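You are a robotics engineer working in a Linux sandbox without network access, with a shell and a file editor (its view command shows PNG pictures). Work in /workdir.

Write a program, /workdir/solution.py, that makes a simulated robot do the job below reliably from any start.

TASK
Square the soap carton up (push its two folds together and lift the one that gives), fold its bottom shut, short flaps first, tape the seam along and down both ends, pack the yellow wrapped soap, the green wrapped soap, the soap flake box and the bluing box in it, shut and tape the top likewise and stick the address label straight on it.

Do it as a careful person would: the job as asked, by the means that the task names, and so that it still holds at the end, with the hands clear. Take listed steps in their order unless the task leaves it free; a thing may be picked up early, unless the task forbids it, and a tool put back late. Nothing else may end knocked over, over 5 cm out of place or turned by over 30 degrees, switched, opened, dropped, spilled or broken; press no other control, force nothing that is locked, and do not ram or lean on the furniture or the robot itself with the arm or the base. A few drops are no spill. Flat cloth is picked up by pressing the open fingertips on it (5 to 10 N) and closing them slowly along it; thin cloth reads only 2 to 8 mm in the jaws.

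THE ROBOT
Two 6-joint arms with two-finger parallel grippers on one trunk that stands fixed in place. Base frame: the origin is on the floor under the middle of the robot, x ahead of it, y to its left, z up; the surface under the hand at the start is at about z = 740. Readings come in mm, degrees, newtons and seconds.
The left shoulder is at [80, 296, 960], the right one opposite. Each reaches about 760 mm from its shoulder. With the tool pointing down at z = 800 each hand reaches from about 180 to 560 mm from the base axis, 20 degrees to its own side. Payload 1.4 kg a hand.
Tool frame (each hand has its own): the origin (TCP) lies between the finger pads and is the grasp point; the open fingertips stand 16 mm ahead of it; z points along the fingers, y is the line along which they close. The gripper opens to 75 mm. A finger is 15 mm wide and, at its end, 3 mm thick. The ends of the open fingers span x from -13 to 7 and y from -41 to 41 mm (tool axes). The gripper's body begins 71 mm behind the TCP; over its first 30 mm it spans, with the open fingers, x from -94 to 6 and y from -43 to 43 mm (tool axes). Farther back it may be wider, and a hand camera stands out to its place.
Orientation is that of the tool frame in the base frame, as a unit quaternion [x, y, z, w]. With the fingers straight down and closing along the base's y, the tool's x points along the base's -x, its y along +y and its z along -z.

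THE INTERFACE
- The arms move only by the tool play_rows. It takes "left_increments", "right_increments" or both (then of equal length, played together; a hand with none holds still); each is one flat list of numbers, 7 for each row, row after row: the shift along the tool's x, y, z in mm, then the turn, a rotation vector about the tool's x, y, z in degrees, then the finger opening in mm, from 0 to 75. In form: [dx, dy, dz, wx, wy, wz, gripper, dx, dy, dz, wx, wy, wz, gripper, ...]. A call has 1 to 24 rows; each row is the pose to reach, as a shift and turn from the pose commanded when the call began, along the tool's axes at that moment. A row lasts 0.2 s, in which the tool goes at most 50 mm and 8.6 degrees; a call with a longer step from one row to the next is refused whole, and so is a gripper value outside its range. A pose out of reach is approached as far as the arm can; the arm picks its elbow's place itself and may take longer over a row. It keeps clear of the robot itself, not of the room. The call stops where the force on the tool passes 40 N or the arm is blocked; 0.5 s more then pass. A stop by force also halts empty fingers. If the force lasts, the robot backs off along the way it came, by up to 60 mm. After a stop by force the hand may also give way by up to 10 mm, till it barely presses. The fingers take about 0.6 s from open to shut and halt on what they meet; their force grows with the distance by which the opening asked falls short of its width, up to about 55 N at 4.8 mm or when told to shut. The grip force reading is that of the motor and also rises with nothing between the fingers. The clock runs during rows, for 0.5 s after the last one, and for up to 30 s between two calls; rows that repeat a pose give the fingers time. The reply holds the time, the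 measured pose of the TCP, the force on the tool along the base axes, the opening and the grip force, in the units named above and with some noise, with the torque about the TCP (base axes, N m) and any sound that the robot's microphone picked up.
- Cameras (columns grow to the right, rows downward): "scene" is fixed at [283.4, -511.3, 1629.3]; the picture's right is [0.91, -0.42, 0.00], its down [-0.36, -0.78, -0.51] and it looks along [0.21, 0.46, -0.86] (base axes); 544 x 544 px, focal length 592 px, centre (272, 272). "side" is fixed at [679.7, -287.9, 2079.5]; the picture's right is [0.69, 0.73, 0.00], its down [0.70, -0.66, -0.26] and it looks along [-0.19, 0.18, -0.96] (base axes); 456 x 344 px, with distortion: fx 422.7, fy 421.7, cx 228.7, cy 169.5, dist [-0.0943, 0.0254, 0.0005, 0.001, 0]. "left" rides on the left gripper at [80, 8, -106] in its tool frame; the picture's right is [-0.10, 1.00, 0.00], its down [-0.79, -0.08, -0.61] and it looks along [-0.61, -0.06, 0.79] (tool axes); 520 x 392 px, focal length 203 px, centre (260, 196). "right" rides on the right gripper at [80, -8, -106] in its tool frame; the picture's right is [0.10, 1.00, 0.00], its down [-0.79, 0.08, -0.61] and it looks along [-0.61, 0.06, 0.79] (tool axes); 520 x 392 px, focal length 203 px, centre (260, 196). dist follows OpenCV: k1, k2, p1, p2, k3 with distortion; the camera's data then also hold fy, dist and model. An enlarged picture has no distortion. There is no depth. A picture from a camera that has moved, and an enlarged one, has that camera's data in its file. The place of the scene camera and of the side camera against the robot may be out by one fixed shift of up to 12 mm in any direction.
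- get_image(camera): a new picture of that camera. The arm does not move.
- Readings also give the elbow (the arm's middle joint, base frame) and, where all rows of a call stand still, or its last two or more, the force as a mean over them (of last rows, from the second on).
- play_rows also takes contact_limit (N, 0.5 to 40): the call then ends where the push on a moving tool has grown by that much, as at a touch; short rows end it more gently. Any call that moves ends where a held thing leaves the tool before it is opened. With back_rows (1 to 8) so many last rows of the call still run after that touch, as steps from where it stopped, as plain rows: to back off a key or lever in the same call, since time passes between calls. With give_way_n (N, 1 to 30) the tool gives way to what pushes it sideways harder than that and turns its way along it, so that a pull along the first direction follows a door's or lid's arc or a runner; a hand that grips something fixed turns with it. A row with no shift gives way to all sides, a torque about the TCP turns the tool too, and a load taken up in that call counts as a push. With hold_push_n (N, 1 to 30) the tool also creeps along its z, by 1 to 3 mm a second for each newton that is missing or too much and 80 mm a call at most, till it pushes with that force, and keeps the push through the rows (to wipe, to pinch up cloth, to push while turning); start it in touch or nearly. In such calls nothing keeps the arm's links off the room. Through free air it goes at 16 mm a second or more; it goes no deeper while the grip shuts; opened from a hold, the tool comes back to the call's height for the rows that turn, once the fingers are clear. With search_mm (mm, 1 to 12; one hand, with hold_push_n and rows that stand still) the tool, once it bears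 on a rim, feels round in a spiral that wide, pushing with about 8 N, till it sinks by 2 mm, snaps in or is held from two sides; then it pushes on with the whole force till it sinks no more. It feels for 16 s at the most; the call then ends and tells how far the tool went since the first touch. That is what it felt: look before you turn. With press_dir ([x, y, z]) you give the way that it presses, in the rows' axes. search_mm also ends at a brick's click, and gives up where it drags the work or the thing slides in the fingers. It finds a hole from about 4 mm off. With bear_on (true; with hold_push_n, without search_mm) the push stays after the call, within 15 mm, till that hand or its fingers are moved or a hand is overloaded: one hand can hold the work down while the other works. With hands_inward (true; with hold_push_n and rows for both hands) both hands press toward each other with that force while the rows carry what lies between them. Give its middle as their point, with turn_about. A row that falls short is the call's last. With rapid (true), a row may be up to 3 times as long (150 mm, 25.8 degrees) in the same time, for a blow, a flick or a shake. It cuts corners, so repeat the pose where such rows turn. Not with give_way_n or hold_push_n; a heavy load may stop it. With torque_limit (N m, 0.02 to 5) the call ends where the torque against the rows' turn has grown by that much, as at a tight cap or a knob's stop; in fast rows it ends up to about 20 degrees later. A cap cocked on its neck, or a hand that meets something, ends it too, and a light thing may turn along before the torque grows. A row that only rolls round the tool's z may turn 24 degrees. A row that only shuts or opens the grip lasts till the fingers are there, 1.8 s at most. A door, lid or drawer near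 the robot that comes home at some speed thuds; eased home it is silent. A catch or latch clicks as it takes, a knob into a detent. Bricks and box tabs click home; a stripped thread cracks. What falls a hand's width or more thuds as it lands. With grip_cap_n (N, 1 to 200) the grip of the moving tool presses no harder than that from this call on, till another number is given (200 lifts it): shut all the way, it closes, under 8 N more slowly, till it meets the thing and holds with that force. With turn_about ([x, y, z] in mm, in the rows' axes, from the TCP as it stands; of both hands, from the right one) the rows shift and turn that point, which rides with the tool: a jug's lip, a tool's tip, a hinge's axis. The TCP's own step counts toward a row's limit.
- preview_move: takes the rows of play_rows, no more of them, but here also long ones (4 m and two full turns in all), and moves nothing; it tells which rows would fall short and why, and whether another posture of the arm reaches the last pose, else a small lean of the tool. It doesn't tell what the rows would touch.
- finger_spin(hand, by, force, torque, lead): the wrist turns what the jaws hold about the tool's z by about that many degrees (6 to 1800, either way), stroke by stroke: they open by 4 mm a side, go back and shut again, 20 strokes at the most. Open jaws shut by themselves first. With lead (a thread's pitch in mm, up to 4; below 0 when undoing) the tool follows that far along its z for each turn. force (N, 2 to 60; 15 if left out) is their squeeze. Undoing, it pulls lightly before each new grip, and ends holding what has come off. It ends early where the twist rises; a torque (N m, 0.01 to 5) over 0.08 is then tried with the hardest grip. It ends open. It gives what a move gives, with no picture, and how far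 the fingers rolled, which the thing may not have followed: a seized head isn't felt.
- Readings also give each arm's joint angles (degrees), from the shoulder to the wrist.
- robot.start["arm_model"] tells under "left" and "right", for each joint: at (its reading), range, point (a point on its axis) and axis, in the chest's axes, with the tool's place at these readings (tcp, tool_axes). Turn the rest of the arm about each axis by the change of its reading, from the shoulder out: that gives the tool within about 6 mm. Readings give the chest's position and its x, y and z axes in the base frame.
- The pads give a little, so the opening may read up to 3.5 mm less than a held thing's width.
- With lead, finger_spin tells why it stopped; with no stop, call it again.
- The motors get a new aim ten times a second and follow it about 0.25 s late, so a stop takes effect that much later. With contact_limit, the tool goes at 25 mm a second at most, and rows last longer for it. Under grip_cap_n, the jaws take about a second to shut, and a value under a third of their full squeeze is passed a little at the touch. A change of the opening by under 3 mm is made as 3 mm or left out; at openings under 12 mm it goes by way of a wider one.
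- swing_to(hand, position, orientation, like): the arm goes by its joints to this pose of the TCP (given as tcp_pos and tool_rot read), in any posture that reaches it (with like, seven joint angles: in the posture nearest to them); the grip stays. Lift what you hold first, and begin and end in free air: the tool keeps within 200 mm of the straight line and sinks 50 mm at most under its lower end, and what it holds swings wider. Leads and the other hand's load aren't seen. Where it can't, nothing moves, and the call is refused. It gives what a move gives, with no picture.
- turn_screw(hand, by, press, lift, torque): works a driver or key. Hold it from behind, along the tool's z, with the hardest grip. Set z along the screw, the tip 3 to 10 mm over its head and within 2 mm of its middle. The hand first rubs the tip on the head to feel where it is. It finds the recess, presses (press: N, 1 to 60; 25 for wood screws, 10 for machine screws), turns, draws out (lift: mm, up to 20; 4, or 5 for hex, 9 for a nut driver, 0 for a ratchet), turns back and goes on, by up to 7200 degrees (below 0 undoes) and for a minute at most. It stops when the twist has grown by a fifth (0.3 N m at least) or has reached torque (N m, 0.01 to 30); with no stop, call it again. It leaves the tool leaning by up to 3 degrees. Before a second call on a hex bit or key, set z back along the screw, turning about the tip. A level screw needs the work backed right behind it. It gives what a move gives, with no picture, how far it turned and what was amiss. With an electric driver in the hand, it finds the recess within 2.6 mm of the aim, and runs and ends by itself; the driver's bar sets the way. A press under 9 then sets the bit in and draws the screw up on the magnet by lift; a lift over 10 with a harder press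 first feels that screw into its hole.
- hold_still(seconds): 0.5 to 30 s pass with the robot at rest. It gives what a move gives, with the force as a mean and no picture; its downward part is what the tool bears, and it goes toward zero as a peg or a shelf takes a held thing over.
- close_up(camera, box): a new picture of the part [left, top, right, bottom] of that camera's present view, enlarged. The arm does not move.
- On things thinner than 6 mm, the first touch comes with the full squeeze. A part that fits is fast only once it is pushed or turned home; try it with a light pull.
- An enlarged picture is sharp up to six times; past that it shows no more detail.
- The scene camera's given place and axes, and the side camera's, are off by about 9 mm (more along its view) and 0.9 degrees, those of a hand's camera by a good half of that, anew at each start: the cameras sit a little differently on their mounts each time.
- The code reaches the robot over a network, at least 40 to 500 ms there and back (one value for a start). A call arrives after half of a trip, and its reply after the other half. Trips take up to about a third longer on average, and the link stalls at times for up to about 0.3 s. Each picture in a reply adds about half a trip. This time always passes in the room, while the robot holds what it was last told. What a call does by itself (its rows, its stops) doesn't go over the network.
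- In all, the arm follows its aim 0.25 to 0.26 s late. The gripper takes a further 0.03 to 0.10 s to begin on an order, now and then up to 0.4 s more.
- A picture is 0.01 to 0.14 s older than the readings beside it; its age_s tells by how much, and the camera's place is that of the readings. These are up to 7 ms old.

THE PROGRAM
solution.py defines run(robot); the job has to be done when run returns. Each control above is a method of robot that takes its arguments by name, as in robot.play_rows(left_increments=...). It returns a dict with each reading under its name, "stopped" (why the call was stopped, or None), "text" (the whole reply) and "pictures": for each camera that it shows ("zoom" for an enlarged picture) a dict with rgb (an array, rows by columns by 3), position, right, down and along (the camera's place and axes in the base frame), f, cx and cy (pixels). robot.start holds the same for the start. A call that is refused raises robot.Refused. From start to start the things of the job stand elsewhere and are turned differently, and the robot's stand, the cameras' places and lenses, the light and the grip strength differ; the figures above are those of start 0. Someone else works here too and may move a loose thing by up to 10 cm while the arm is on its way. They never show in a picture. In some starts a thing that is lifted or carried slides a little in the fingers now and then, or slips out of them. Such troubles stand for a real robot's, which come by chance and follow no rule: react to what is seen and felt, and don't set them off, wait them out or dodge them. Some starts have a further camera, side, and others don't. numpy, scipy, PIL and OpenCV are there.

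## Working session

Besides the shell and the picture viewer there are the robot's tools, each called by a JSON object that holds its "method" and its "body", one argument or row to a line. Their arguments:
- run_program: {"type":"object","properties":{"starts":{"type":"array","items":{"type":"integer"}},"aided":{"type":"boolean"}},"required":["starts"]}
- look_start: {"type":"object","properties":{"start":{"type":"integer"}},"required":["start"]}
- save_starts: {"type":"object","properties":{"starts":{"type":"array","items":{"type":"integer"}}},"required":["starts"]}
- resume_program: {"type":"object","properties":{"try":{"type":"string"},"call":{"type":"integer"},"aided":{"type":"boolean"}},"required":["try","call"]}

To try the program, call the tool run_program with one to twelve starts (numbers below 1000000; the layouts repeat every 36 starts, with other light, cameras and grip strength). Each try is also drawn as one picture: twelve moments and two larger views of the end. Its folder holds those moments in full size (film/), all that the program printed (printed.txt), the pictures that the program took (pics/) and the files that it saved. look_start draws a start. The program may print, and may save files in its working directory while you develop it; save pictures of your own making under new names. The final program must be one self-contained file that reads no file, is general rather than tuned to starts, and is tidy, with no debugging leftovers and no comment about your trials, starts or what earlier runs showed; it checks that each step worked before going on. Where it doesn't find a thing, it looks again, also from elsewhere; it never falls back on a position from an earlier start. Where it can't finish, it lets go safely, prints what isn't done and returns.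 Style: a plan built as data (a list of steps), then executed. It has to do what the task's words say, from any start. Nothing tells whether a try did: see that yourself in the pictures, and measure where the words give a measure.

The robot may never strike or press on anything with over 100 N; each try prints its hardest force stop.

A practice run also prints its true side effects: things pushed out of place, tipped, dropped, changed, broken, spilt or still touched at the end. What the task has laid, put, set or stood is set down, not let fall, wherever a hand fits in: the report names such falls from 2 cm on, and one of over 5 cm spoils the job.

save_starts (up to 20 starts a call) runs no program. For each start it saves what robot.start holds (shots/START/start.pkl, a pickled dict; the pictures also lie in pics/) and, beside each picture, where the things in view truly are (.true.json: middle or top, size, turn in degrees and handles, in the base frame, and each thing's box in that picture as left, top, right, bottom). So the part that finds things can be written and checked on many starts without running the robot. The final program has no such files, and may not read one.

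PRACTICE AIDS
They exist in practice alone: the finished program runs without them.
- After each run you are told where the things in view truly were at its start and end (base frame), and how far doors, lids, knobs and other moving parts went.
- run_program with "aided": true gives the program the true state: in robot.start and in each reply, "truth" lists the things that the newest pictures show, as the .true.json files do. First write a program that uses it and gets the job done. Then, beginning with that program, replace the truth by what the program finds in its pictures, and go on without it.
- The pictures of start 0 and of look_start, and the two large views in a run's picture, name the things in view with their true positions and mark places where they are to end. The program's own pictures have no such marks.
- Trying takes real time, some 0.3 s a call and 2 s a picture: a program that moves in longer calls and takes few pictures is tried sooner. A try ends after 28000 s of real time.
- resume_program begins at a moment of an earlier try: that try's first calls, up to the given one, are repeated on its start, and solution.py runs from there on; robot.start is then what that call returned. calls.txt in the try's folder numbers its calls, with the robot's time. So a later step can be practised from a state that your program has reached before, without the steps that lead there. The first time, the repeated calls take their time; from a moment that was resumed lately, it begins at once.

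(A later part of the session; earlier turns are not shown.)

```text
truly, parts that move: soap carton left bottom flap turns from 90 (shut) to 0 (open) degrees: 0 at the start, 0 to 172 on the way, 97.9 at the end; soap carton front bottom flap turns from 90 (shut) to 0 (open) degrees: 0 at the start, -0.6 to 91 on the way, 90 at the end; soap carton back bottom flap turns from 90 (shut) to 0 (open) degrees: 0 at the start, -0.5 to 90.8 on the way, 90 at the end; soap carton left wall turns from 90 (shut) to 0 (open) degrees: 2 at the start, 2 to 135 on the way, 90.4 at the end; soap carton back wall turns from 90 (shut) to 0 (open) degrees: 178 at the start, 45 to 178 on the way, 89.6 at the end; soap carton left top flap turns from 90 (shut) to 0 (open) degrees: 0 at the start, 0 to 172 on the way, 104.7 at the end; soap carton front top flap turns from 90 (shut) to 0 (open) degrees: 0 at the start, -0.6 to 90.2 on the way, 90.1 at the end; soap carton back top flap turns from 90 (shut) to 0 (open) degrees: 0 at the start, 0 to 90.3 on the way, 90.1 at the end
pack the green wrapped soap: stopped: stopped in row 4 (right hand): the held thing left the tool; the commanded pose is now the measured one
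pack the green wrapped soap: stopped: stopped in row 4 (right hand): the held thing left the tool; the commanded pose is now the measured one
The carton is packed, taped and labelled.

start 168: the program ran to its end; ended at 1242 s after 690 calls; force stops 0; side effects: none; picture: runs/078_start168/film.png
truly, at the start (base frame, mm): soap carton middle [429.0, -124.0, 742.0], turned -71.0 degrees; wrapped soap middle [377.0, 59.0, 759.0], turned -18.0 degrees; soap carton inside top [387.0, -139.0, 828.0], turned -71.0 degrees; wrapped soap middle [456.0, 286.0, 759.0], turned -130.0 degrees; soap flake box middle [535.0, 134.0, 759.0], turned 178.0 degrees; bluing box middle [625.0, 258.0, 756.0], turned -101.0 degrees; address label middle [667.0, 89.0, 815.0], turned -65.0 degrees; soap carton left bottom flap middle [333.0, -121.0, 749.0], turned to 0.0 degrees (shut 90.0, open 0.0); soap carton front bottom flap middle [341.0, -155.0, 742.0], turned to 0.0 degrees (shut 90.0, open 0.0); soap carton left wall middle [418.0, -91.0, 749.0], turned to 2.0 degrees (shut 90.0, open 0.0); soap carton left top flap middle [502.0, -61.0, 749.0], turned to 0.0 degrees (shut 90.0, open 0.0); soap carton front top flap middle [518.0, -93.0, 742.0], turned to 0.0 degrees (shut 90.0, open 0.0); soap carton back bottom flap middle [397.0, -316.0, 752.0], turned to 0.0 degrees (shut 90.0, open 0.0); soap carton back wall middle [486.0, -285.0, 752.0], turned to 178.0 degrees (shut 90.0, open 0.0); soap carton right bottom flap middle [413.0, -348.0, 745.0], turned to -0.0 degrees (shut 90.0, open 0.0); soap carton right wall middle [497.0, -318.0, 745.0], turned to 2.0 degrees (shut 90.0, open 0.0)
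truly, at the end (base frame, mm): soap carton middle [494.0, -124.0, 792.0], turned -56.0 degrees; wrapped soap middle [461.0, -166.0, 765.0], turned 126.0 degrees; soap carton inside top [422.0, -172.0, 748.0], turned -56.0 degrees; wrapped soap middle [400.0, -206.0, 765.0], turned -57.0 degrees; soap flake box middle [462.0, -169.0, 803.0], turned -58.0 degrees; bluing box middle [401.0, -203.0, 800.0], turned 124.0 degrees; address label middle [390.0, -198.0, 845.0], turned -146.0 degrees; soap carton back wall middle [351.0, -222.0, 792.0], turned to 90.8 degrees (shut 90.0, open 0.0); soap carton back top flap middle [387.0, -198.0, 843.0], turned to 90.1 degrees (shut 90.0, open 0.0); soap carton right top flap middle [466.0, -238.0, 839.0], turned to 89.9 degrees (shut 90.0, open 0.0); soap carton back bottom flap middle [387.0, -198.0, 742.0], turned to 90.0 degrees (shut 90.0, open 0.0); soap carton right wall middle [490.0, -274.0, 792.0], turned to 89.2 degrees (shut 90.0, open 0.0); soap carton left top flap middle [378.0, -106.0, 828.0], turned to 104.9 degrees (shut 90.0, open 0.0); soap carton front top flap middle [458.0, -148.0, 843.0], turned to 90.1 degrees (shut 90.0, open 0.0); soap carton left wall middle [355.0, -71.0, 792.0], turned to 89.2 degrees (shut 90.0, open 0.0); soap carton left bottom flap middle [379.0, -107.0, 752.0], turned to 97.8 degrees (shut 90.0, open 0.0)
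truly, parts that move: soap carton left bottom flap turns from 90 (shut) to 0 (open) degrees: 0 at the start, 0 to 172 on the way, 97.8 at the end; soap carton front bottom flap turns from 90 (shut) to 0 (open) degrees: 0 at the start, 0 to 90.9 on the way, 90 at the end; soap carton left wall turns from 90 (shut) to 0 (open) degrees: 2 at the start, 2 to 135 on the way, 89.2 at the end; soap carton left top flap turns from 90 (shut) to 0 (open) degrees: 0 at the start, 0 to 172 on the way, 104.9 at the end; soap carton front top flap turns from 90 (shut) to 0 (open) degrees: 0 at the start, 0 to 90.2 on the way, 90.1 at the end; soap carton back bottom flap turns from 90 (shut) to 0 (open) degrees: 0 at the start, -0.8 to 90.8 on the way, 90 at the end; soap carton back wall turns from 90 (shut) to 0 (open) degrees: 178 at the start, 45 to 178 on the way, 90.8 at the end; soap carton right bottom flap turns from 90 (shut) to 0 (open) degrees: -0 at the start, -0 to 172 on the way, 89.7 at the end
The carton is packed, taped and labelled.

start 175: the program ran to its end; ended at 1708 s after 896 calls; force stops 0; side effects: none; picture: runs/078_start175/film.png
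truly, at the start (base frame, mm): soap carton middle [483.0, -200.0, 742.0], turned -97.0 degrees; wrapped soap middle [311.0, -117.0, 759.0], turned 95.0 degrees; soap carton inside top [438.0, -194.0, 828.0], turned -97.0 degrees; wrapped soap middle [337.0, 41.0, 759.0], turned 91.0 degrees; soap flake box middle [489.0, 37.0, 759.0], turned 156.0 degrees; bluing box middle [478.0, 153.0, 756.0], turned -113.0 degrees; address label middle [630.0, 57.0, 815.0], turned -83.0 degrees; soap carton back bottom flap middle [369.0, -357.0, 752.0], turned to 0.0 degrees (shut 90.0, open 0.0); soap carton front bottom flap middle [389.0, -189.0, 742.0], turned to 0.0 degrees (shut 90.0, open 0.0); soap carton left bottom flap middle [397.0, -154.0, 749.0], turned to 0.0 degrees (shut 90.0, open 0.0); soap carton right bottom flap middle [369.0, -393.0, 745.0], turned to -0.0 degrees (shut 90.0, open 0.0); soap carton back wall middle [462.0, -368.0, 752.0], turned to 178.0 degrees (shut 90.0, open 0.0); soap carton left wall middle [487.0, -165.0, 749.0], turned to 2.0 degrees (shut 90.0, open 0.0); soap carton right wall middle [458.0, -404.0, 745.0], turned to 2.0 degrees (shut 90.0, open 0.0); soap carton back top flap middle [555.0, -380.0, 752.0], turned to 0.0 degrees (shut 90.0, open 0.0); soap carton front top flap middle [576.0, -211.0, 742.0], turned to 0.0 degrees (shut 90.0, open 0.0)
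truly, at the end (base frame, mm): wrapped soap middle [454.0, -184.0, 765.0], turned 124.0 degrees; soap carton inside top [416.0, -196.0, 748.0], turned -55.0 degrees; wrapped soap middle [395.0, -226.0, 765.0], turned -56.0 degrees; soap flake box middle [457.0, -187.0, 803.0], turned 124.0 degrees; bluing box middle [395.0, -222.0, 800.0], turned 125.0 degrees; address label middle [380.0, -220.0, 845.0], turned -146.0 degrees; soap carton back wall middle [346.0, -247.0, 792.0], turned to 90.6 degrees (shut 90.0, open 0.0); soap carton back top flap middle [381.0, -222.0, 843.0], turned to 90.1 degrees (shut 90.0, open 0.0); soap carton right top flap middle [461.0, -262.0, 839.0], turned to 89.8 degrees (shut 90.0, open 0.0); soap carton back bottom flap middle [381.0, -222.0, 742.0], turned to 90.0 degrees (shut 90.0, open 0.0); soap carton left top flap middle [372.0, -131.0, 828.0], turned to 104.8 degrees (shut 90.0, open 0.0); soap carton right wall middle [486.0, -297.0, 792.0], turned to 89.4 degrees (shut 90.0, open 0.0); soap carton front top flap middle [452.0, -171.0, 843.0], turned to 89.9 degrees (shut 90.0, open 0.0); soap carton left wall middle [347.0, -97.0, 792.0], turned to 89.4 degrees (shut 90.0, open 0.0); soap carton left bottom flap middle [372.0, -132.0, 752.0], turned to 98.0 degrees (shut 90.0, open 0.0); soap carton front bottom flap middle [452.0, -171.0, 742.0], turned to 90.0 degrees (shut 90.0, open 0.0)
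truly, parts that move: soap carton back bottom flap turns from 90 (shut) to 0 (open) degrees: 0 at the start, 0 to 90.6 on the way, 90 at the end; soap carton front bottom flap turns from 90 (shut) to 0 (open) degrees: 0 at the start, 0 to 90.9 on the way, 90 at the end; soap carton left bottom flap turns from 90 (shut) to 0 (open) degrees: 0 at the start, 0 to 172 on the way, 98 at the end; soap carton right bottom flap turns from 90 (shut) to 0 (open) degrees: -0 at the start, -0 to 172 on the way, 89.7 at the end; soap carton back wall turns from 90 (shut) to 0 (open) degrees: 178 at the start, 45 to 178 on the way, 90.6 at the end; soap carton left wall turns from 90 (shut) to 0 (open) degrees: 2 at the start, 2 to 135 on the way, 89.4 at the end; soap carton right wall turns from 90 (shut) to 0 (open) degrees: 2 at the start, 2 to 135 on the way, 89.4 at the end; soap carton back top flap turns from 90 (shut) to 0 (open) degrees: 0 at the start, 0 to 90.3 on the way, 90.1 at the end
pack the yellow wrapped soap: the fingers missed the yellow wrapped soap
fold the top's near long flap: the near flap has sprung back
tape the top: the tape does not run the whole way
tape the top: the tape gun has been moved
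tape the top: the tape does not run the whole way
The carton is packed, taped and labelled.

start 178: the program ran to its end; ended at 1696 s after 830 calls; force stops 0; side effects: none; picture: runs/078_start178/film.png
truly, at the start (base frame, mm): soap carton middle [537.0, -190.0, 742.0], turned -100.0 degrees; wrapped soap middle [449.0, 3.0, 759.0], turned 18.0 degrees; soap carton inside top [493.0, -183.0, 828.0], turned -100.0 degrees; wrapped soap middle [349.0, 28.0, 759.0], turned -91.0 degrees; soap flake box middle [551.0, 134.0, 759.0], turned 75.0 degrees; bluing box middle [464.0, 199.0, 756.0], turned -78.0 degrees; address label middle [657.0, 82.0, 815.0], turned -109.0 degrees; soap carton front bottom flap middle [444.0, -174.0, 742.0], turned to 0.0 degrees (shut 90.0, open 0.0); soap carton left bottom flap middle [454.0, -140.0, 749.0], turned to 0.0 degrees (shut 90.0, open 0.0); soap carton back bottom flap middle [415.0, -341.0, 752.0], turned to 0.0 degrees (shut 90.0, open 0.0); soap carton left wall middle [543.0, -156.0, 749.0], turned to 2.0 degrees (shut 90.0, open 0.0); soap carton back wall middle [507.0, -358.0, 752.0], turned to 178.0 degrees (shut 90.0, open 0.0); soap carton left top flap middle [631.0, -171.0, 749.0], turned to 0.0 degrees (shut 90.0, open 0.0); soap carton front top flap middle [629.0, -207.0, 742.0], turned to 0.0 degrees (shut 90.0, open 0.0); soap carton back top flap middle [600.0, -374.0, 752.0], turned to 0.0 degrees (shut 90.0, open 0.0)
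truly, at the end (base frame, mm): soap carton middle [512.0, -118.0, 792.0], turned -56.0 degrees; wrapped soap middle [482.0, -162.0, 765.0], turned -56.0 degrees; soap carton inside top [440.0, -166.0, 748.0], turned -56.0 degrees; wrapped soap middle [423.0, -200.0, 765.0], turned 124.0 degrees; soap flake box middle [480.0, -160.0, 803.0], turned -56.0 degrees; bluing box middle [417.0, -191.0, 799.0], turned 124.0 degrees; address label middle [406.0, -190.0, 845.0], turned -147.0 degrees; soap carton back wall middle [372.0, -220.0, 792.0], turned to 92.3 degrees (shut 90.0, open 0.0); soap carton back top flap middle [408.0, -196.0, 843.0], turned to 90.1 degrees (shut 90.0, open 0.0); soap carton right top flap middle [485.0, -235.0, 839.0], turned to 89.9 degrees (shut 90.0, open 0.0); soap carton back bottom flap middle [408.0, -196.0, 742.0], turned to 90.0 degrees (shut 90.0, open 0.0); soap carton right wall middle [510.0, -270.0, 792.0], turned to 87.7 degrees (shut 90.0, open 0.0); soap carton left top flap middle [399.0, -102.0, 828.0], turned to 105.1 degrees (shut 90.0, open 0.0); soap carton front top flap middle [476.0, -142.0, 843.0], turned to 90.1 degrees (shut 90.0, open 0.0); soap carton left wall middle [374.0, -68.0, 792.0], turned to 87.7 degrees (shut 90.0, open 0.0); soap carton left bottom flap middle [399.0, -103.0, 752.0], turned to 98.5 degrees (shut 90.0, open 0.0)
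truly, parts that move: soap carton front bottom flap turns from 90 (shut) to 0 (open) degrees: 0 at the start, -1.2 to 90.8 on the way, 90 at the end; soap carton left bottom flap turns from 90 (shut) to 0 (open) degrees: 0 at the start, 0 to 172 on the way, 98.5 at the end; soap carton back bottom flap turns from 90 (shut) to 0 (open) degrees: 0 at the start, -0.8 to 90.6 on the way, 90 at the end; soap carton left wall turns from 90 (shut) to 0 (open) degrees: 2 at the start, 2 to 134.7 on the way, 87.7 at the end; soap carton back wall turns from 90 (shut) to 0 (open) degrees: 178 at the start, 45.3 to 178 on the way, 92.3 at the end; soap carton left top flap turns from 90 (shut) to 0 (open) degrees: 0 at the start, 0 to 172 on the way, 105.1 at the end; soap carton front top flap turns from 90 (shut) to 0 (open) degrees: 0 at the start, -1.5 to 90.2 on the way, 90.1 at the end; soap carton back top flap turns from 90 (shut) to 0 (open) degrees: 0 at the start, -0.7 to 90.3 on the way, 90.1 at the end
tape the bottom: stopped: stopped in row 5 (right hand): the held thing left the tool; the commanded pose is now the measured one
tape the bottom: the tape does not run the whole way
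The carton is packed, taped and labelled.

start 146: the program ran to its end; ended at 1593 s after 736 calls; force stops 0; side effects: none; picture: runs/078_start146/film.png
truly, at the start (base frame, mm): soap carton middle [496.0, -214.0, 742.0], turned -84.0 degrees; wrapped soap middle [510.0, 161.0, 759.0], turned -49.0 degrees; soap carton inside top [452.0, -219.0, 828.0], turned -84.0 degrees; wrapped soap middle [328.0, -54.0, 759.0], turned -176.0 degrees; soap flake box middle [351.0, 194.0, 759.0], turned 128.0 degrees; bluing box middle [352.0, 73.0, 756.0], turned -64.0 degrees; address label middle [633.0, 57.0, 815.0], turned -89.0 degrees; soap carton left bottom flap middle [403.0, -189.0, 749.0], turned to 0.0 degrees (shut 90.0, open 0.0); soap carton front bottom flap middle [403.0, -224.0, 742.0], turned to 0.0 degrees (shut 90.0, open 0.0); soap carton left wall middle [493.0, -179.0, 749.0], turned to 2.0 degrees (shut 90.0, open 0.0); soap carton back bottom flap middle [421.0, -393.0, 752.0], turned to 0.0 degrees (shut 90.0, open 0.0); soap carton back wall middle [514.0, -383.0, 752.0], turned to 178.0 degrees (shut 90.0, open 0.0); soap carton left top flap middle [582.0, -170.0, 749.0], turned to 0.0 degrees (shut 90.0, open 0.0); soap carton front top flap middle [590.0, -205.0, 742.0], turned to 0.0 degrees (shut 90.0, open 0.0); soap carton back top flap middle [607.0, -374.0, 752.0], turned to -0.0 degrees (shut 90.0, open 0.0); soap carton right top flap middle [607.0, -409.0, 745.0], turned to -0.0 degrees (shut 90.0, open 0.0)
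truly, at the end (base frame, mm): soap carton middle [507.0, -142.0, 792.0], turned -58.0 degrees; soap carton inside top [434.0, -188.0, 748.0], turned -58.0 degrees; wrapped soap middle [415.0, -225.0, 765.0], turned -56.0 degrees; soap flake box middle [475.0, -185.0, 803.0], turned -56.0 degrees; bluing box middle [411.0, -223.0, 800.0], turned 123.0 degrees; address label middle [401.0, -215.0, 845.0], turned -147.0 degrees; soap carton back wall middle [364.0, -240.0, 792.0], turned to 92.3 degrees (shut 90.0, open 0.0); soap carton back top flap middle [400.0, -217.0, 843.0], turned to 90.1 degrees (shut 90.0, open 0.0); soap carton right top flap middle [476.0, -259.0, 839.0], turned to 89.8 degrees (shut 90.0, open 0.0); soap carton back bottom flap middle [400.0, -217.0, 742.0], turned to 90.0 degrees (shut 90.0, open 0.0); soap carton right wall middle [501.0, -294.0, 792.0], turned to 87.7 degrees (shut 90.0, open 0.0); soap carton left top flap middle [394.0, -123.0, 828.0], turned to 105.2 degrees (shut 90.0, open 0.0); soap carton front top flap middle [470.0, -165.0, 843.0], turned to 90.1 degrees (shut 90.0, open 0.0); soap carton left wall middle [370.0, -88.0, 792.0], turned to 87.7 degrees (shut 90.0, open 0.0); soap carton left bottom flap middle [394.0, -124.0, 752.0], turned to 98.9 degrees (shut 90.0, open 0.0); soap carton front bottom flap middle [470.0, -165.0, 742.0], turned to 90.0 degrees (shut 90.0, open 0.0)
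truly, parts that move: soap carton left bottom flap turns from 90 (shut) to 0 (open) degrees: 0 at the start, 0 to 172 on the way, 98.9 at the end; soap carton front bottom flap turns from 90 (shut) to 0 (open) degrees: 0 at the start, -1.6 to 90.6 on the way, 90 at the end; soap carton left wall turns from 90 (shut) to 0 (open) degrees: 2 at the start, 2 to 135 on the way, 87.7 at the end; soap carton back bottom flap turns from 90 (shut) to 0 (open) degrees: 0 at the start, -0.9 to 90.6 on the way, 90 at the end; soap carton back wall turns from 90 (shut) to 0 (open) degrees: 178 at the start, 45 to 178 on the way, 92.3 at the end; soap carton left top flap turns from 90 (shut) to 0 (open) degrees: 0 at the start, -1.5 to 172 on the way, 105.2 at the end; soap carton front top flap turns from 90 (shut) to 0 (open) degrees: 0 at the start, -1.2 to 90.1 on the way, 90.1 at the end; soap carton back top flap turns from 90 (shut) to 0 (open) degrees: -0 at the start, -0.6 to 90.3 on the way, 90.1 at the end
turn it upright: stopped: stopped in row 11 (left hand): the arm was blocked; the commanded pose is now the measured one
pack the green wrapped soap: no way to take hold of the green wrapped soap
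pack the soap flake box: stopped: right hand out of reach, approached as far as the arm can: row 1
let go: stopped: stopped in row 5 (left hand): the arm was blocked (arm near the other arm); the commanded pose is now the measured one
The carton is packed, taped and labelled.

start 147: the program ran to its end; ended at 1214 s after 683 calls; force stops 0; side effects: none; picture: runs/078_start147/film.png
truly, at the start (base frame, mm): wrapped soap middle [344.0, -10.0, 759.0], turned -73.0 degrees; soap carton inside top [381.0, -213.0, 828.0], turned -92.0 degrees; wrapped soap middle [346.0, 176.0, 759.0], turned -72.0 degrees; soap flake box middle [468.0, -20.0, 759.0], turned 24.0 degrees; bluing box middle [458.0, 89.0, 756.0], turned 156.0 degrees; address label middle [589.0, 108.0, 815.0], turned -104.0 degrees; soap carton left bottom flap middle [337.0, -176.0, 749.0], turned to 0.0 degrees (shut 90.0, open 0.0); soap carton front bottom flap middle [332.0, -211.0, 742.0], turned to 0.0 degrees (shut 90.0, open 0.0); soap carton left wall middle [427.0, -179.0, 749.0], turned to 2.0 degrees (shut 90.0, open 0.0); soap carton left top flap middle [517.0, -182.0, 749.0], turned to 0.0 degrees (shut 90.0, open 0.0); soap carton back bottom flap middle [327.0, -381.0, 752.0], turned to 0.0 degrees (shut 90.0, open 0.0); soap carton front top flap middle [520.0, -217.0, 742.0], turned to 0.0 degrees (shut 90.0, open 0.0); soap carton back wall middle [420.0, -384.0, 752.0], turned to 178.0 degrees (shut 90.0, open 0.0); soap carton right bottom flap middle [329.0, -416.0, 745.0], turned to -0.0 degrees (shut 90.0, open 0.0); soap carton right wall middle [419.0, -419.0, 745.0], turned to 2.0 degrees (shut 90.0, open 0.0); soap carton back top flap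 middle [514.0, -387.0, 752.0], turned to 0.0 degrees (shut 90.0, open 0.0)
truly, at the end (base frame, mm): wrapped soap middle [488.0, -167.0, 765.0], turned -52.0 degrees; wrapped soap middle [435.0, -208.0, 765.0], turned 122.0 degrees; bluing box middle [428.0, -211.0, 800.0], turned -50.0 degrees; address label middle [411.0, -205.0, 845.0], turned -144.0 degrees; soap carton back wall middle [377.0, -233.0, 792.0], turned to 91.1 degrees (shut 90.0, open 0.0); soap carton back top flap middle [411.0, -206.0, 843.0], turned to 90.0 degrees (shut 90.0, open 0.0); soap carton right top flap middle [492.0, -241.0, 839.0], turned to 89.7 degrees (shut 90.0, open 0.0); soap carton back bottom flap middle [411.0, -206.0, 742.0], turned to 90.0 degrees (shut 90.0, open 0.0); soap carton left top flap middle [396.0, -115.0, 828.0], turned to 104.5 degrees (shut 90.0, open 0.0); soap carton right wall middle [519.0, -275.0, 792.0], turned to 88.9 degrees (shut 90.0, open 0.0); soap carton front top flap middle [478.0, -150.0, 843.0], turned to 89.8 degrees (shut 90.0, open 0.0); soap carton left wall middle [370.0, -82.0, 792.0], turned to 88.9 degrees (shut 90.0, open 0.0); soap carton left bottom flap middle [397.0, -115.0, 751.0], turned to 97.7 degrees (shut 90.0, open 0.0); soap carton front bottom flap middle [478.0, -150.0, 742.0], turned to 90.0 degrees (shut 90.0, open 0.0); red tape gun middle [484.0, -600.0, 769.0], turned 27.0 degrees; label feeder middle [614.0, 102.0, 777.0], turned -104.0 degrees
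truly, parts that move: soap carton left bottom flap turns from 90 (shut) to 0 (open) degrees: 0 at the start, 0 to 172 on the way, 97.7 at the end; soap carton front bottom flap turns from 90 (shut) to 0 (open) degrees: 0 at the start, 0 to 90.8 on the way, 90 at the end; soap carton left wall turns from 90 (shut) to 0 (open) degrees: 2 at the start, 2 to 135 on the way, 88.9 at the end; soap carton left top flap turns from 90 (shut) to 0 (open) degrees: 0 at the start, 0 to 172 on the way, 104.5 at the end; soap carton back bottom flap turns from 90 (shut) to 0 (open) degrees: 0 at the start, -1.2 to 90.7 on the way, 90 at the end; soap carton front top flap turns from 90 (shut) to 0 (open) degrees: 0 at the start, -2.5 to 89.8 on the way, 89.8 at the end; soap carton back wall turns from 90 (shut) to 0 (open) degrees: 178 at the start, 45 to 178 on the way, 91.1 at the end; soap carton right bottom flap turns from 90 (shut) to 0 (open) degrees: -0 at the start, -0 to 172 on the way, 89.7 at the end
turn it bottom up: the carton has slipped from the fingers
The carton is packed, taped and labelled.

start 149: the program ran to its end; ended at 1198 s after 694 calls; force stops 0; side effects: none; picture: runs/078_start149/film.png
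truly, at the start (base frame, mm): soap carton middle [398.0, -97.0, 742.0], turned -80.0 degrees; wrapped soap middle [404.0, 139.0, 759.0], turned 104.0 degrees; soap carton inside top [354.0, -105.0, 828.0], turned -80.0 degrees; wrapped soap middle [416.0, 257.0, 759.0], turned 43.0 degrees; soap flake box middle [559.0, 122.0, 759.0], turned -104.0 degrees; bluing box middle [561.0, 279.0, 756.0], turned -131.0 degrees; address label middle [655.0, 236.0, 815.0], turned -86.0 degrees; soap carton left bottom flap middle [303.0, -78.0, 749.0], turned to 0.0 degrees (shut 90.0, open 0.0); soap carton front bottom flap middle [305.0, -113.0, 742.0], turned to 0.0 degrees (shut 90.0, open 0.0); soap carton left wall middle [392.0, -62.0, 749.0], turned to 2.0 degrees (shut 90.0, open 0.0); soap carton left top flap middle [481.0, -47.0, 749.0], turned to 0.0 degrees (shut 90.0, open 0.0); soap carton front top flap middle [490.0, -81.0, 742.0], turned to 0.0 degrees (shut 90.0, open 0.0); soap carton back bottom flap middle [334.0, -280.0, 752.0], turned to 0.0 degrees (shut 90.0, open 0.0); soap carton back wall middle [427.0, -265.0, 752.0], turned to 178.0 degrees (shut 90.0, open 0.0); soap carton right bottom flap middle [344.0, -314.0, 745.0], turned to -0.0 degrees (shut 90.0, open 0.0); soap carton right wall middle [433.0, -299.0, 745.0], turned to 2.0 degrees (shut 90.0, open 0.0)
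truly, at the end (base frame, mm): wrapped soap middle [469.0, -178.0, 765.0], turned -50.0 degrees; soap carton inside top [434.0, -188.0, 748.0], turned -51.0 degrees; wrapped soap middle [415.0, -223.0, 765.0], turned 129.0 degrees; soap flake box middle [473.0, -176.0, 803.0], turned 129.0 degrees; bluing box middle [416.0, -222.0, 800.0], turned -50.0 degrees; address label middle [402.0, -215.0, 845.0], turned -141.0 degrees; soap carton back wall middle [368.0, -245.0, 792.0], turned to 91.2 degrees (shut 90.0, open 0.0); soap carton back top flap middle [402.0, -218.0, 843.0], turned to 90.1 degrees (shut 90.0, open 0.0); soap carton right top flap middle [484.0, -251.0, 839.0], turned to 89.9 degrees (shut 90.0, open 0.0); soap carton back bottom flap middle [402.0, -218.0, 742.0], turned to 90.0 degrees (shut 90.0, open 0.0); soap carton left top flap middle [385.0, -126.0, 828.0], turned to 104.6 degrees (shut 90.0, open 0.0); soap carton front top flap middle [468.0, -160.0, 843.0], turned to 89.9 degrees (shut 90.0, open 0.0); soap carton right wall middle [511.0, -284.0, 792.0], turned to 88.8 degrees (shut 90.0, open 0.0); soap carton left wall middle [358.0, -94.0, 792.0], turned to 88.8 degrees (shut 90.0, open 0.0); soap carton left bottom flap middle [386.0, -127.0, 752.0], turned to 97.8 degrees (shut 90.0, open 0.0); red tape gun middle [497.0, -507.0, 769.0], turned 13.0 degrees
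truly, parts that move: soap carton left bottom flap turns from 90 (shut) to 0 (open) degrees: 0 at the start, 0 to 172 on the way, 97.8 at the end; soap carton front bottom flap turns from 90 (shut) to 0 (open) degrees: 0 at the start, -1 to 90.8 on the way, 90 at the end; soap carton left wall turns from 90 (shut) to 0 (open) degrees: 2 at the start, 2 to 135 on the way, 88.8 at the end; soap carton left top flap turns from 90 (shut) to 0 (open) degrees: 0 at the start, 0 to 172 on the way, 104.6 at the end; soap carton front top flap turns from 90 (shut) to 0 (open) degrees: 0 at the start, -3.6 to 90 on the way, 89.9 at the end; soap carton back bottom flap turns from 90 (shut) to 0 (open) degrees: 0 at the start, 0 to 90.6 on the way, 90 at the end; soap carton back wall turns from 90 (shut) to 0 (open) degrees: 178 at the start, 45 to 178 on the way, 91.2 at the end; soap carton right bottom flap turns from 90 (shut) to 0 (open) degrees: -0 at the start, -0 to 172 on the way, 89.7 at the end
pack the yellow wrapped soap: stopped: stopped in row 4 (left hand): the held thing left the tool; the commanded pose is now the measured one
The carton is packed, taped and labelled.

start 150: the program ran to its end; ended at 1366 s after 671 calls; force stops 0; side effects: none; picture: runs/078_start150/film.png
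truly, at the start (base frame, mm): soap carton middle [493.0, -252.0, 742.0], turned -102.0 degrees; wrapped soap middle [338.0, -44.0, 759.0], turned 151.0 degrees; soap carton inside top [449.0, -243.0, 828.0], turned -102.0 degrees; wrapped soap middle [338.0, 106.0, 759.0], turned 179.0 degrees; soap flake box middle [475.0, -60.0, 759.0], turned 0.0 degrees; bluing box middle [508.0, 17.0, 756.0], turned 97.0 degrees; address label middle [595.0, -5.0, 815.0], turned -90.0 degrees; soap carton left bottom flap middle [412.0, -199.0, 749.0], turned to 0.0 degrees (shut 90.0, open 0.0); soap carton front bottom flap middle [401.0, -233.0, 742.0], turned to 0.0 degrees (shut 90.0, open 0.0); soap carton back bottom flap middle [367.0, -399.0, 752.0], turned to 0.0 degrees (shut 90.0, open 0.0); soap carton left wall middle [500.0, -217.0, 749.0], turned to 2.0 degrees (shut 90.0, open 0.0); soap carton back wall middle [459.0, -418.0, 752.0], turned to 178.0 degrees (shut 90.0, open 0.0); soap carton left top flap middle [588.0, -235.0, 749.0], turned to 0.0 degrees (shut 90.0, open 0.0); soap carton front top flap middle [585.0, -270.0, 742.0], turned to 0.0 degrees (shut 90.0, open 0.0); soap carton back top flap middle [551.0, -437.0, 752.0], turned to 0.0 degrees (shut 90.0, open 0.0); label feeder middle [621.0, -5.0, 777.0], turned -90.0 degrees
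truly, at the end (base frame, mm): soap carton middle [481.0, -142.0, 792.0], turned -54.0 degrees; wrapped soap middle [448.0, -186.0, 765.0], turned -55.0 degrees; soap carton inside top [411.0, -194.0, 748.0], turned -54.0 degrees; wrapped soap middle [390.0, -224.0, 765.0], turned -55.0 degrees; soap flake box middle [450.0, -185.0, 803.0], turned 124.0 degrees; bluing box middle [389.0, -225.0, 800.0], turned -53.0 degrees; address label middle [380.0, -216.0, 845.0], turned -143.0 degrees; soap carton back wall middle [342.0, -246.0, 792.0], turned to 90.4 degrees (shut 90.0, open 0.0); soap carton back top flap middle [376.0, -221.0, 843.0], turned to 90.2 degrees (shut 90.0, open 0.0); soap carton right top flap middle [458.0, -258.0, 839.0], turned to 89.9 degrees (shut 90.0, open 0.0); soap carton back bottom flap middle [376.0, -221.0, 742.0], turned to 90.0 degrees (shut 90.0, open 0.0); soap carton left top flap middle [364.0, -130.0, 828.0], turned to 105.1 degrees (shut 90.0, open 0.0); soap carton right wall middle [484.0, -292.0, 792.0], turned to 89.6 degrees (shut 90.0, open 0.0); soap carton front top flap middle [446.0, -168.0, 843.0], turned to 90.1 degrees (shut 90.0, open 0.0); soap carton left wall middle [339.0, -96.0, 792.0], turned to 89.6 degrees (shut 90.0, open 0.0); soap carton left bottom flap middle [364.0, -131.0, 752.0], turned to 98.7 degrees (shut 90.0, open 0.0)
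truly, parts that move: soap carton left bottom flap turns from 90 (shut) to 0 (open) degrees: 0 at the start, 0 to 172 on the way, 98.7 at the end; soap carton front bottom flap turns from 90 (shut) to 0 (open) degrees: 0 at the start, 0 to 91 on the way, 90 at the end; soap carton back bottom flap turns from 90 (shut) to 0 (open) degrees: 0 at the start, -1.9 to 90.9 on the way, 90 at the end; soap carton left wall turns from 90 (shut) to 0 (open) degrees: 2 at the start, 2 to 135 on the way, 89.6 at the end; soap carton back wall turns from 90 (shut) to 0 (open) degrees: 178 at the start, 45 to 178 on the way, 90.4 at the end; soap carton left top flap turns from 90 (shut) to 0 (open) degrees: 0 at the start, 0 to 172 on the way, 105.1 at the end; soap carton front top flap turns from 90 (shut) to 0 (open) degrees: 0 at the start, -1.2 to 90.3 on the way, 90.1 at the end; soap carton back top flap turns from 90 (shut) to 0 (open) degrees: 0 at the start, -0.1 to 90.3 on the way, 90.2 at the end
The carton is packed, taped and labelled.

start 173: the program ran to its end; ended at 1358 s after 693 calls; force stops 0; side effects: none; picture: runs/078_start173/film.png
truly, at the start (base frame, mm): soap carton middle [486.0, -268.0, 742.0], turned -113.0 degrees; wrapped soap middle [406.0, -29.0, 759.0], turned -24.0 degrees; soap carton inside top [445.0, -250.0, 828.0], turned -113.0 degrees; wrapped soap middle [288.0, -68.0, 759.0], turned -116.0 degrees; soap flake box middle [284.0, 109.0, 759.0], turned -74.0 degrees; bluing box middle [444.0, 148.0, 756.0], turned -114.0 degrees; address label middle [566.0, 1.0, 815.0], turned -73.0 degrees; soap carton front bottom flap middle [400.0, -231.0, 742.0], turned to 0.0 degrees (shut 90.0, open 0.0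); soap carton left bottom flap middle [418.0, -200.0, 749.0], turned to 0.0 degrees (shut 90.0, open 0.0); soap carton back bottom flap middle [333.0, -387.0, 752.0], turned to 0.0 degrees (shut 90.0, open 0.0); soap carton left wall middle [500.0, -236.0, 749.0], turned to 2.0 degrees (shut 90.0, open 0.0); soap carton right bottom flap middle [322.0, -420.0, 745.0], turned to -0.0 degrees (shut 90.0, open 0.0); soap carton back wall middle [419.0, -424.0, 752.0], turned to 178.0 degrees (shut 90.0, open 0.0); soap carton right wall middle [405.0, -456.0, 745.0], turned to 2.0 degrees (shut 90.0, open 0.0); soap carton left top flap middle [583.0, -271.0, 749.0], turned to 0.0 degrees (shut 90.0, open 0.0); soap carton front top flap middle [572.0, -305.0, 742.0], turned to 0.0 degrees (shut 90.0, open 0.0)
truly, at the end (base frame, mm): soap carton middle [492.0, -142.0, 792.0], turned -58.0 degrees; wrapped soap middle [458.0, -183.0, 765.0], turned -56.0 degrees; soap carton inside top [419.0, -188.0, 748.0], turned -58.0 degrees; wrapped soap middle [396.0, -221.0, 765.0], turned -58.0 degrees; soap flake box middle [456.0, -182.0, 803.0], turned 123.0 degrees; bluing box middle [394.0, -220.0, 800.0], turned 126.0 degrees; address label middle [388.0, -217.0, 845.0], turned -146.0 degrees; soap carton back wall middle [348.0, -239.0, 792.0], turned to 91.8 degrees (shut 90.0, open 0.0); soap carton back top flap middle [385.0, -216.0, 843.0], turned to 90.2 degrees (shut 90.0, open 0.0); soap carton right top flap middle [462.0, -258.0, 839.0], turned to 89.9 degrees (shut 90.0, open 0.0); soap carton back bottom flap middle [385.0, -216.0, 742.0], turned to 90.0 degrees (shut 90.0, open 0.0); soap carton right wall middle [486.0, -294.0, 792.0], turned to 88.2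 degrees (shut 90.0, open 0.0); soap carton left top flap middle [378.0, -122.0, 828.0], turned to 104.9 degrees (shut 90.0, open 0.0); soap carton front top flap middle [456.0, -165.0, 843.0], turned to 90.2 degrees (shut 90.0, open 0.0); soap carton left wall middle [355.0, -88.0, 792.0], turned to 88.2 degrees (shut 90.0, open 0.0); soap carton left bottom flap middle [379.0, -123.0, 752.0], turned to 98.2 degrees (shut 90.0, open 0.0)
truly, parts that move: soap carton front bottom flap turns from 90 (shut) to 0 (open) degrees: 0 at the start, -1.5 to 90.7 on the way, 90 at the end; soap carton left bottom flap turns from 90 (shut) to 0 (open) degrees: 0 at the start, 0 to 172 on the way, 98.2 at the end; soap carton back bottom flap turns from 90 (shut) to 0 (open) degrees: 0 at the start, -3.6 to 90.6 on the way, 90 at the end; soap carton left wall turns from 90 (shut) to 0 (open) degrees: 2 at the start, 2 to 133.2 on the way, 88.2 at the end; soap carton right bottom flap turns from 90 (shut) to 0 (open) degrees: -0 at the start, -0 to 172 on the way, 89.7 at the end; soap carton back wall turns from 90 (shut) to 0 (open) degrees: 178 at the start, 46.8 to 178 on the way, 91.8 at the end; soap carton right wall turns from 90 (shut) to 0 (open) degrees: 2 at the start, 2 to 133.2 on the way, 88.2 at the end; soap carton left top flap turns from 90 (shut) to 0 (open) degrees: 0 at the start, 0 to 172 on the way, 104.9 at the end
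draw the flat carton near: stopped: stopped in row 24 (left hand): the arm was blocked (hand on something outside); the commanded pose is now the measured one
fold the top's near long flap: the near flap has sprung back
The carton is packed, taped and labelled.

start 179: the program ran to its end; ended at 1528 s after 722 calls; force stops 0; side effects: none; picture: runs/078_start179/film.png
truly, at the start (base frame, mm): soap carton middle [433.0, -142.0, 742.0], turned -95.0 degrees; wrapped soap middle [564.0, 37.0, 759.0], turned -137.0 degrees; soap carton inside top [389.0, -138.0, 828.0], turned -95.0 degrees; wrapped soap middle [468.0, 100.0, 759.0], turned -83.0 degrees; soap flake box middle [563.0, 216.0, 759.0], turned 166.0 degrees; bluing box middle [702.0, -70.0, 756.0], turned -27.0 degrees; address label middle [677.0, 132.0, 815.0], turned -85.0 degrees; soap carton left bottom flap middle [347.0, -99.0, 749.0], turned to 0.0 degrees (shut 90.0, open 0.0); soap carton front bottom flap middle [340.0, -134.0, 742.0], turned to 0.0 degrees (shut 90.0, open 0.0); soap carton left wall middle [436.0, -107.0, 749.0], turned to 2.0 degrees (shut 90.0, open 0.0); soap carton back bottom flap middle [324.0, -303.0, 752.0], turned to 0.0 degrees (shut 90.0, open 0.0); soap carton right bottom flap middle [325.0, -338.0, 745.0], turned to -0.0 degrees (shut 90.0, open 0.0); soap carton back wall middle [418.0, -312.0, 752.0], turned to 178.0 degrees (shut 90.0, open 0.0); soap carton left top flap middle [526.0, -116.0, 749.0], turned to 0.0 degrees (shut 90.0, open 0.0); soap carton front top flap middle [527.0, -151.0, 742.0], turned to 0.0 degrees (shut 90.0, open 0.0); soap carton right wall middle [415.0, -347.0, 745.0], turned to 2.0 degrees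 (shut 90.0, open 0.0)
truly, at the end (base frame, mm): soap carton middle [502.0, -145.0, 792.0], turned -52.0 degrees; wrapped soap middle [470.0, -186.0, 765.0], turned 129.0 degrees; soap carton inside top [434.0, -199.0, 748.0], turned -52.0 degrees; wrapped soap middle [413.0, -234.0, 765.0], turned 128.0 degrees; soap flake box middle [470.0, -186.0, 803.0], turned -51.0 degrees; bluing box middle [414.0, -231.0, 800.0], turned 129.0 degrees; address label middle [399.0, -219.0, 845.0], turned -142.0 degrees; soap carton back wall middle [365.0, -251.0, 792.0], turned to 89.5 degrees (shut 90.0, open 0.0); soap carton back top flap middle [398.0, -225.0, 843.0], turned to 90.2 degrees (shut 90.0, open 0.0); soap carton right top flap middle [482.0, -259.0, 839.0], turned to 89.9 degrees (shut 90.0, open 0.0); soap carton left top flap middle [383.0, -135.0, 828.0], turned to 105.0 degrees (shut 90.0, open 0.0); soap carton back bottom flap middle [398.0, -225.0, 742.0], turned to 90.0 degrees (shut 90.0, open 0.0); soap carton front top flap middle [468.0, -172.0, 843.0], turned to 90.1 degrees (shut 90.0, open 0.0); soap carton right wall middle [509.0, -294.0, 792.0], turned to 90.5 degrees (shut 90.0, open 0.0); soap carton left wall middle [357.0, -103.0, 792.0], turned to 90.5 degrees (shut 90.0, open 0.0); soap carton left bottom flap middle [384.0, -136.0, 752.0], turned to 98.3 degrees (shut 90.0, open 0.0)
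truly, parts that move: soap carton left bottom flap turns from 90 (shut) to 0 (open) degrees: 0 at the start, 0 to 172 on the way, 98.3 at the end; soap carton front bottom flap turns from 90 (shut) to 0 (open) degrees: 0 at the start, -1.6 to 90.9 on the way, 90 at the end; soap carton left wall turns from 90 (shut) to 0 (open) degrees: 2 at the start, 2 to 135 on the way, 90.5 at the end; soap carton back bottom flap turns from 90 (shut) to 0 (open) degrees: 0 at the start, -1.5 to 90.5 on the way, 90 at the end; soap carton right bottom flap turns from 90 (shut) to 0 (open) degrees: -0 at the start, -0 to 172 on the way, 89.7 at the end; soap carton back wall turns from 90 (shut) to 0 (open) degrees: 178 at the start, 45 to 178 on the way, 89.5 at the end; soap carton left top flap turns from 90 (shut) to 0 (open) degrees: 0 at the start, 0 to 172 on the way, 105 at the end; soap carton front top flap turns from 90 (shut) to 0 (open) degrees: 0 at the start, -3.9 to 90.3 on the way, 90.1 at the end
The carton is packed, taped and labelled.
```

```bash
cd /workdir
W=190 dev/lg 078 158 "make room" | grep -v "^  gun\|pinch\|misses\|crease\|grip \|_carton" | head -70
```

```text
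--- 1 make room
places [426 -166 740] 0.0 route 2 work [440 -175 740] cost 1.3 10.0
DONE 1 make room call 21 t=55.8 real 256 cpu 37
--- 2 draw the flat carton near
 LAG l 58 F 13.1 draw_near
 LAG l 65 F 9.9 draw_near
 dragged l t=68 p [387.8 -96.5 768.5] err [41.5 -31.3 39.1] [-8 -7.8 1.4] F [5.1 -0.4 8.5] op 0.0 room 54
 dragged r t=68 p [416.2 -344.7 769.6] err [26.3 -4.6 16.6] [-0.6 -5.8 -0.6] F [3.9 -1.5 7.4] op 0.0 room 45
DONE 2 draw the flat carton near call 32 t=73.8 real 288 cpu 42
--- 3 bring the goods within reach
 slide bluing left [-75 0 0] [-76.9 40.8 -26.8] 1.5 4.7
 slide bluing right [-75 0 0] [58.5 -48.1 -18 ] 1.5 4.4
 slide bluing right [-86.9 -23.3 0 ] [57.6 -50.1 -15.7] 1.8 3.4
 slide bluing right [-90.9 -52.5 0 ] [59 -48.6 -15.5] 2.1 2.0
 v0088_thing m=0.82 sr [610.8 103.8 756 ] moved 5 1.0 bluing box err [4.5 -1.2 0 ] -0.8 tilt 0
 LAG r 64 F 5.7 slide
 on top l t=95 p [329 323 995.5] err [-0.8 -0.6 -0.8] [-0 0.1 -0.1] F [2.8 -0.4 0.9] op 0.0 room 14
 on top r t=95 p [608.2 100.7 782.3] err [20.9 14.5 44.1] [4.4 -6.5 -0.2] F [-2 -1 5.2] op 0.0 room 13
 LAG r 62 F 7.4 slide
 LAG r 60 F 6.7 slide
 slid l t=99 p [328.8 323.1 995.4] err [-1 -0.5 -0.9] [-0 0.1 -0.1] F [2.9 -0.9 0.9] op 0.0 room 14
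 slid r t=99 p [541.3 53.6 755.3] err [15.5 5.9 20.2] [1.7 -4.5 -0.8] F [6.8 5.4 -0.5] op 0.0 room 47
 v0101_thing m=0.14 sr [537.7 30.2 756 ] moved 26 9.1 bluing box err [-70.4 -8.7 0 ] 9.3 tilt 0
 searched bluing box 0.6531319273010954
 slide bluing left [-90.9 52.5 0 ] [-27.2 44.9 -24.4] 2.1 6.1
 slide bluing right [-90.9 52.5 0 ] [-54.2 45.3 -22.4] 2.1 5.5
 v0117_thing m=0.93 sr [609.8 39 756 ] moved 4 0.0 bluing box err [1.6 0.1 0 ] -0.9 tilt 0
 LAG r 58 F 6.4 slide
 on top l t=124 p [327.7 323.6 995.2] err [-2 0 -1.1] [-0 0.2 0 ] F [1 -0.1 0.1] op 0.0 room 14
 on top r t=124 p [613.8 24.4 782.3] err [19.8 11.3 39.1] [3.7 -5.5 0.1] F [-2.2 0.4 6 ] op 0.0 room 32
 slid l t=128 p [327.6 323.7 995.2] err [-2.1 0.1 -1.1] [-0 0.2 0 ] F [1.7 0 1 ] op 0.0 room 14
 slid r t=128 p [537.6 59.8 766.5] err [11.6 9.3 24.9] [2.6 -3.6 -0.2] F [0.8 1 0.7] op 0.0 room 48
 v0130_thing m=0.21 sr [538.5 55.6 756 ] moved 18 9.0 bluing box err [-35.8 4.1 -7 ] -3.0 tilt 90
 searched bluing box 0.6600311895519061
 v0143_thing m=0.82 sl [574.8 49.2 763 ] moved 4 2.5 bluing box err [0.4 -2.2 0 ] -0.4 tilt 90
 put l t=165 p [495 102.9 763.2] err [-2.4 1 1.7] [0.1 0.1 0.2] F [-3.6 2.5 2.5] op 31.7 room 56
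 put r t=165 p [314.8 -383.9 993.9] err [-2.8 -0.2 -2.4] [0.2 0.5 -0.2] F [2.8 -0.1 1 ] op 0.0 room 17
 slide soap f right [-120 0 0] [81.4 -54.1 -18.8] 155.7 0.6
 v0180_thing m=0.76 sr [729 -48 759] moved 3 0.0 soap flake box err [1.3 1 0 ] -0.1 tilt 0
 LAG r 69 F 7.0 slide
 on top l t=187 p [494.3 102.2 837.4] err [-0.5 -0.3 -1.1] [0.3 0.2 -0 ] F [-0.9 0 -1.7] op 53.8 room 52
 on top r t=187 p [729.8 -51.9 784.6] err [25.7 7.7 52.2] [2.7 -8.4 0.1] F [-3.6 -1.3 5.9] op 0.0 room 13
 LAG r 71 F 7.4 slide
 LAG r 70 F 7.7 slide
 slid l t=191 p [494.4 101.9 837.8] err [-0.4 -0.6 -0.8] [0.3 0.1 -0 ] F [-0.7 0.2 -1.5] op 53.8 room 52
 slid r t=191 p [647.8 -56.7 752.3] err [13.1 1.7 24 ] [0.9 -4.3 -0.3] F [0.1 -0.1 2.7] op 0.0 room 35
 v0193_thing m=0.20 sr [662.1 -35.2 759 ] moved 27 0.0 soap flake box err [-54.6 13.6 0 ] 0.9 tilt 0
 searched soap flake box 0.8177446441467268
 slide soap f right [-105 0 0] [81.6 -51 -17.4] 161.3 0.2
 v0201_thing m=0.70 sr [718.2 -51.8 759 ] moved 3 0.0 soap flake box err [1.5 -2.9 0 ] 0.1 tilt 0
 LAG r 69 F 7.7 slide
 on top l t=209 p [495.3 101.2 839.5] err [0.5 -1.3 0.9] [0.2 -0.1 0.1] F [-0.2 0.3 -1 ] op 53.8 room 52
 on top r t=209 p [719.2 -52.8 785.5] err [25.4 10.6 49.6] [2.8 -8.2 0.5] F [-4.9 -1.5 5.8] op 0.0 room 16
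 LAG r 69 F 7.4 slide
 LAG r 68 F 7.6 slide
 LAG r 66 F 6.8 slide
 slid l t=214 p [495.3 101.2 839.6] err [0.5 -1.3 1 ] [0.2 -0.2 0.1] F [0.5 0.4 -2 ] op 53.8 room 52
 slid r t=214 p [613.6 -60.9 753.3] err [13.4 2.2 19.4] [0.7 -4.2 -0.2] F [1.6 -0.7 2.1] op 0.0 room 36
 v0216_thing m=0.26 sr [634 -56.1 759 ] moved 25 0.9 soap flake box err [-51.6 -5.7 0 ] 1.0 tilt 0
 searched soap flake box 0.8248232924101571
 slide soap f left [-75 0 0] [-88.7 55.1 -10.7] 159.6 0.9
 slide soap f right [-75 0 0] [67.1 -45.7 -15.7] 159.6 0.4
 v0228_thing m=0.85 sr [686.2 -49.5 759 ] moved 0 0.0 soap flake box err [0.6 0.9 0 ] 0.2 tilt 0
 LAG r 63 F 5.2 slide
 on top l t=235 p [328.4 322.8 997.5] err [-1.4 -0.8 1.2] [0.2 0.1 -0.2] F [2.8 0.4 1 ] op 53.8 room 14
 on top r t=235 p [687.1 -48.8 787.7] err [22.6 8.3 43.3] [2.4 -6.8 -0.1] F [0.9 0 5.1] op 0.0 room 17
 LAG r 62 F 8.8 slide
 LAG r 60 F 6.9 slide
 LAG r 56 F 5.6 slide
 slid l t=239 p [328.2 322.9 997.2] err [-1.6 -0.7 0.9] [0.2 0.1 -0.2] F [2.7 -0.8 1 ] op 53.8 room 14
```

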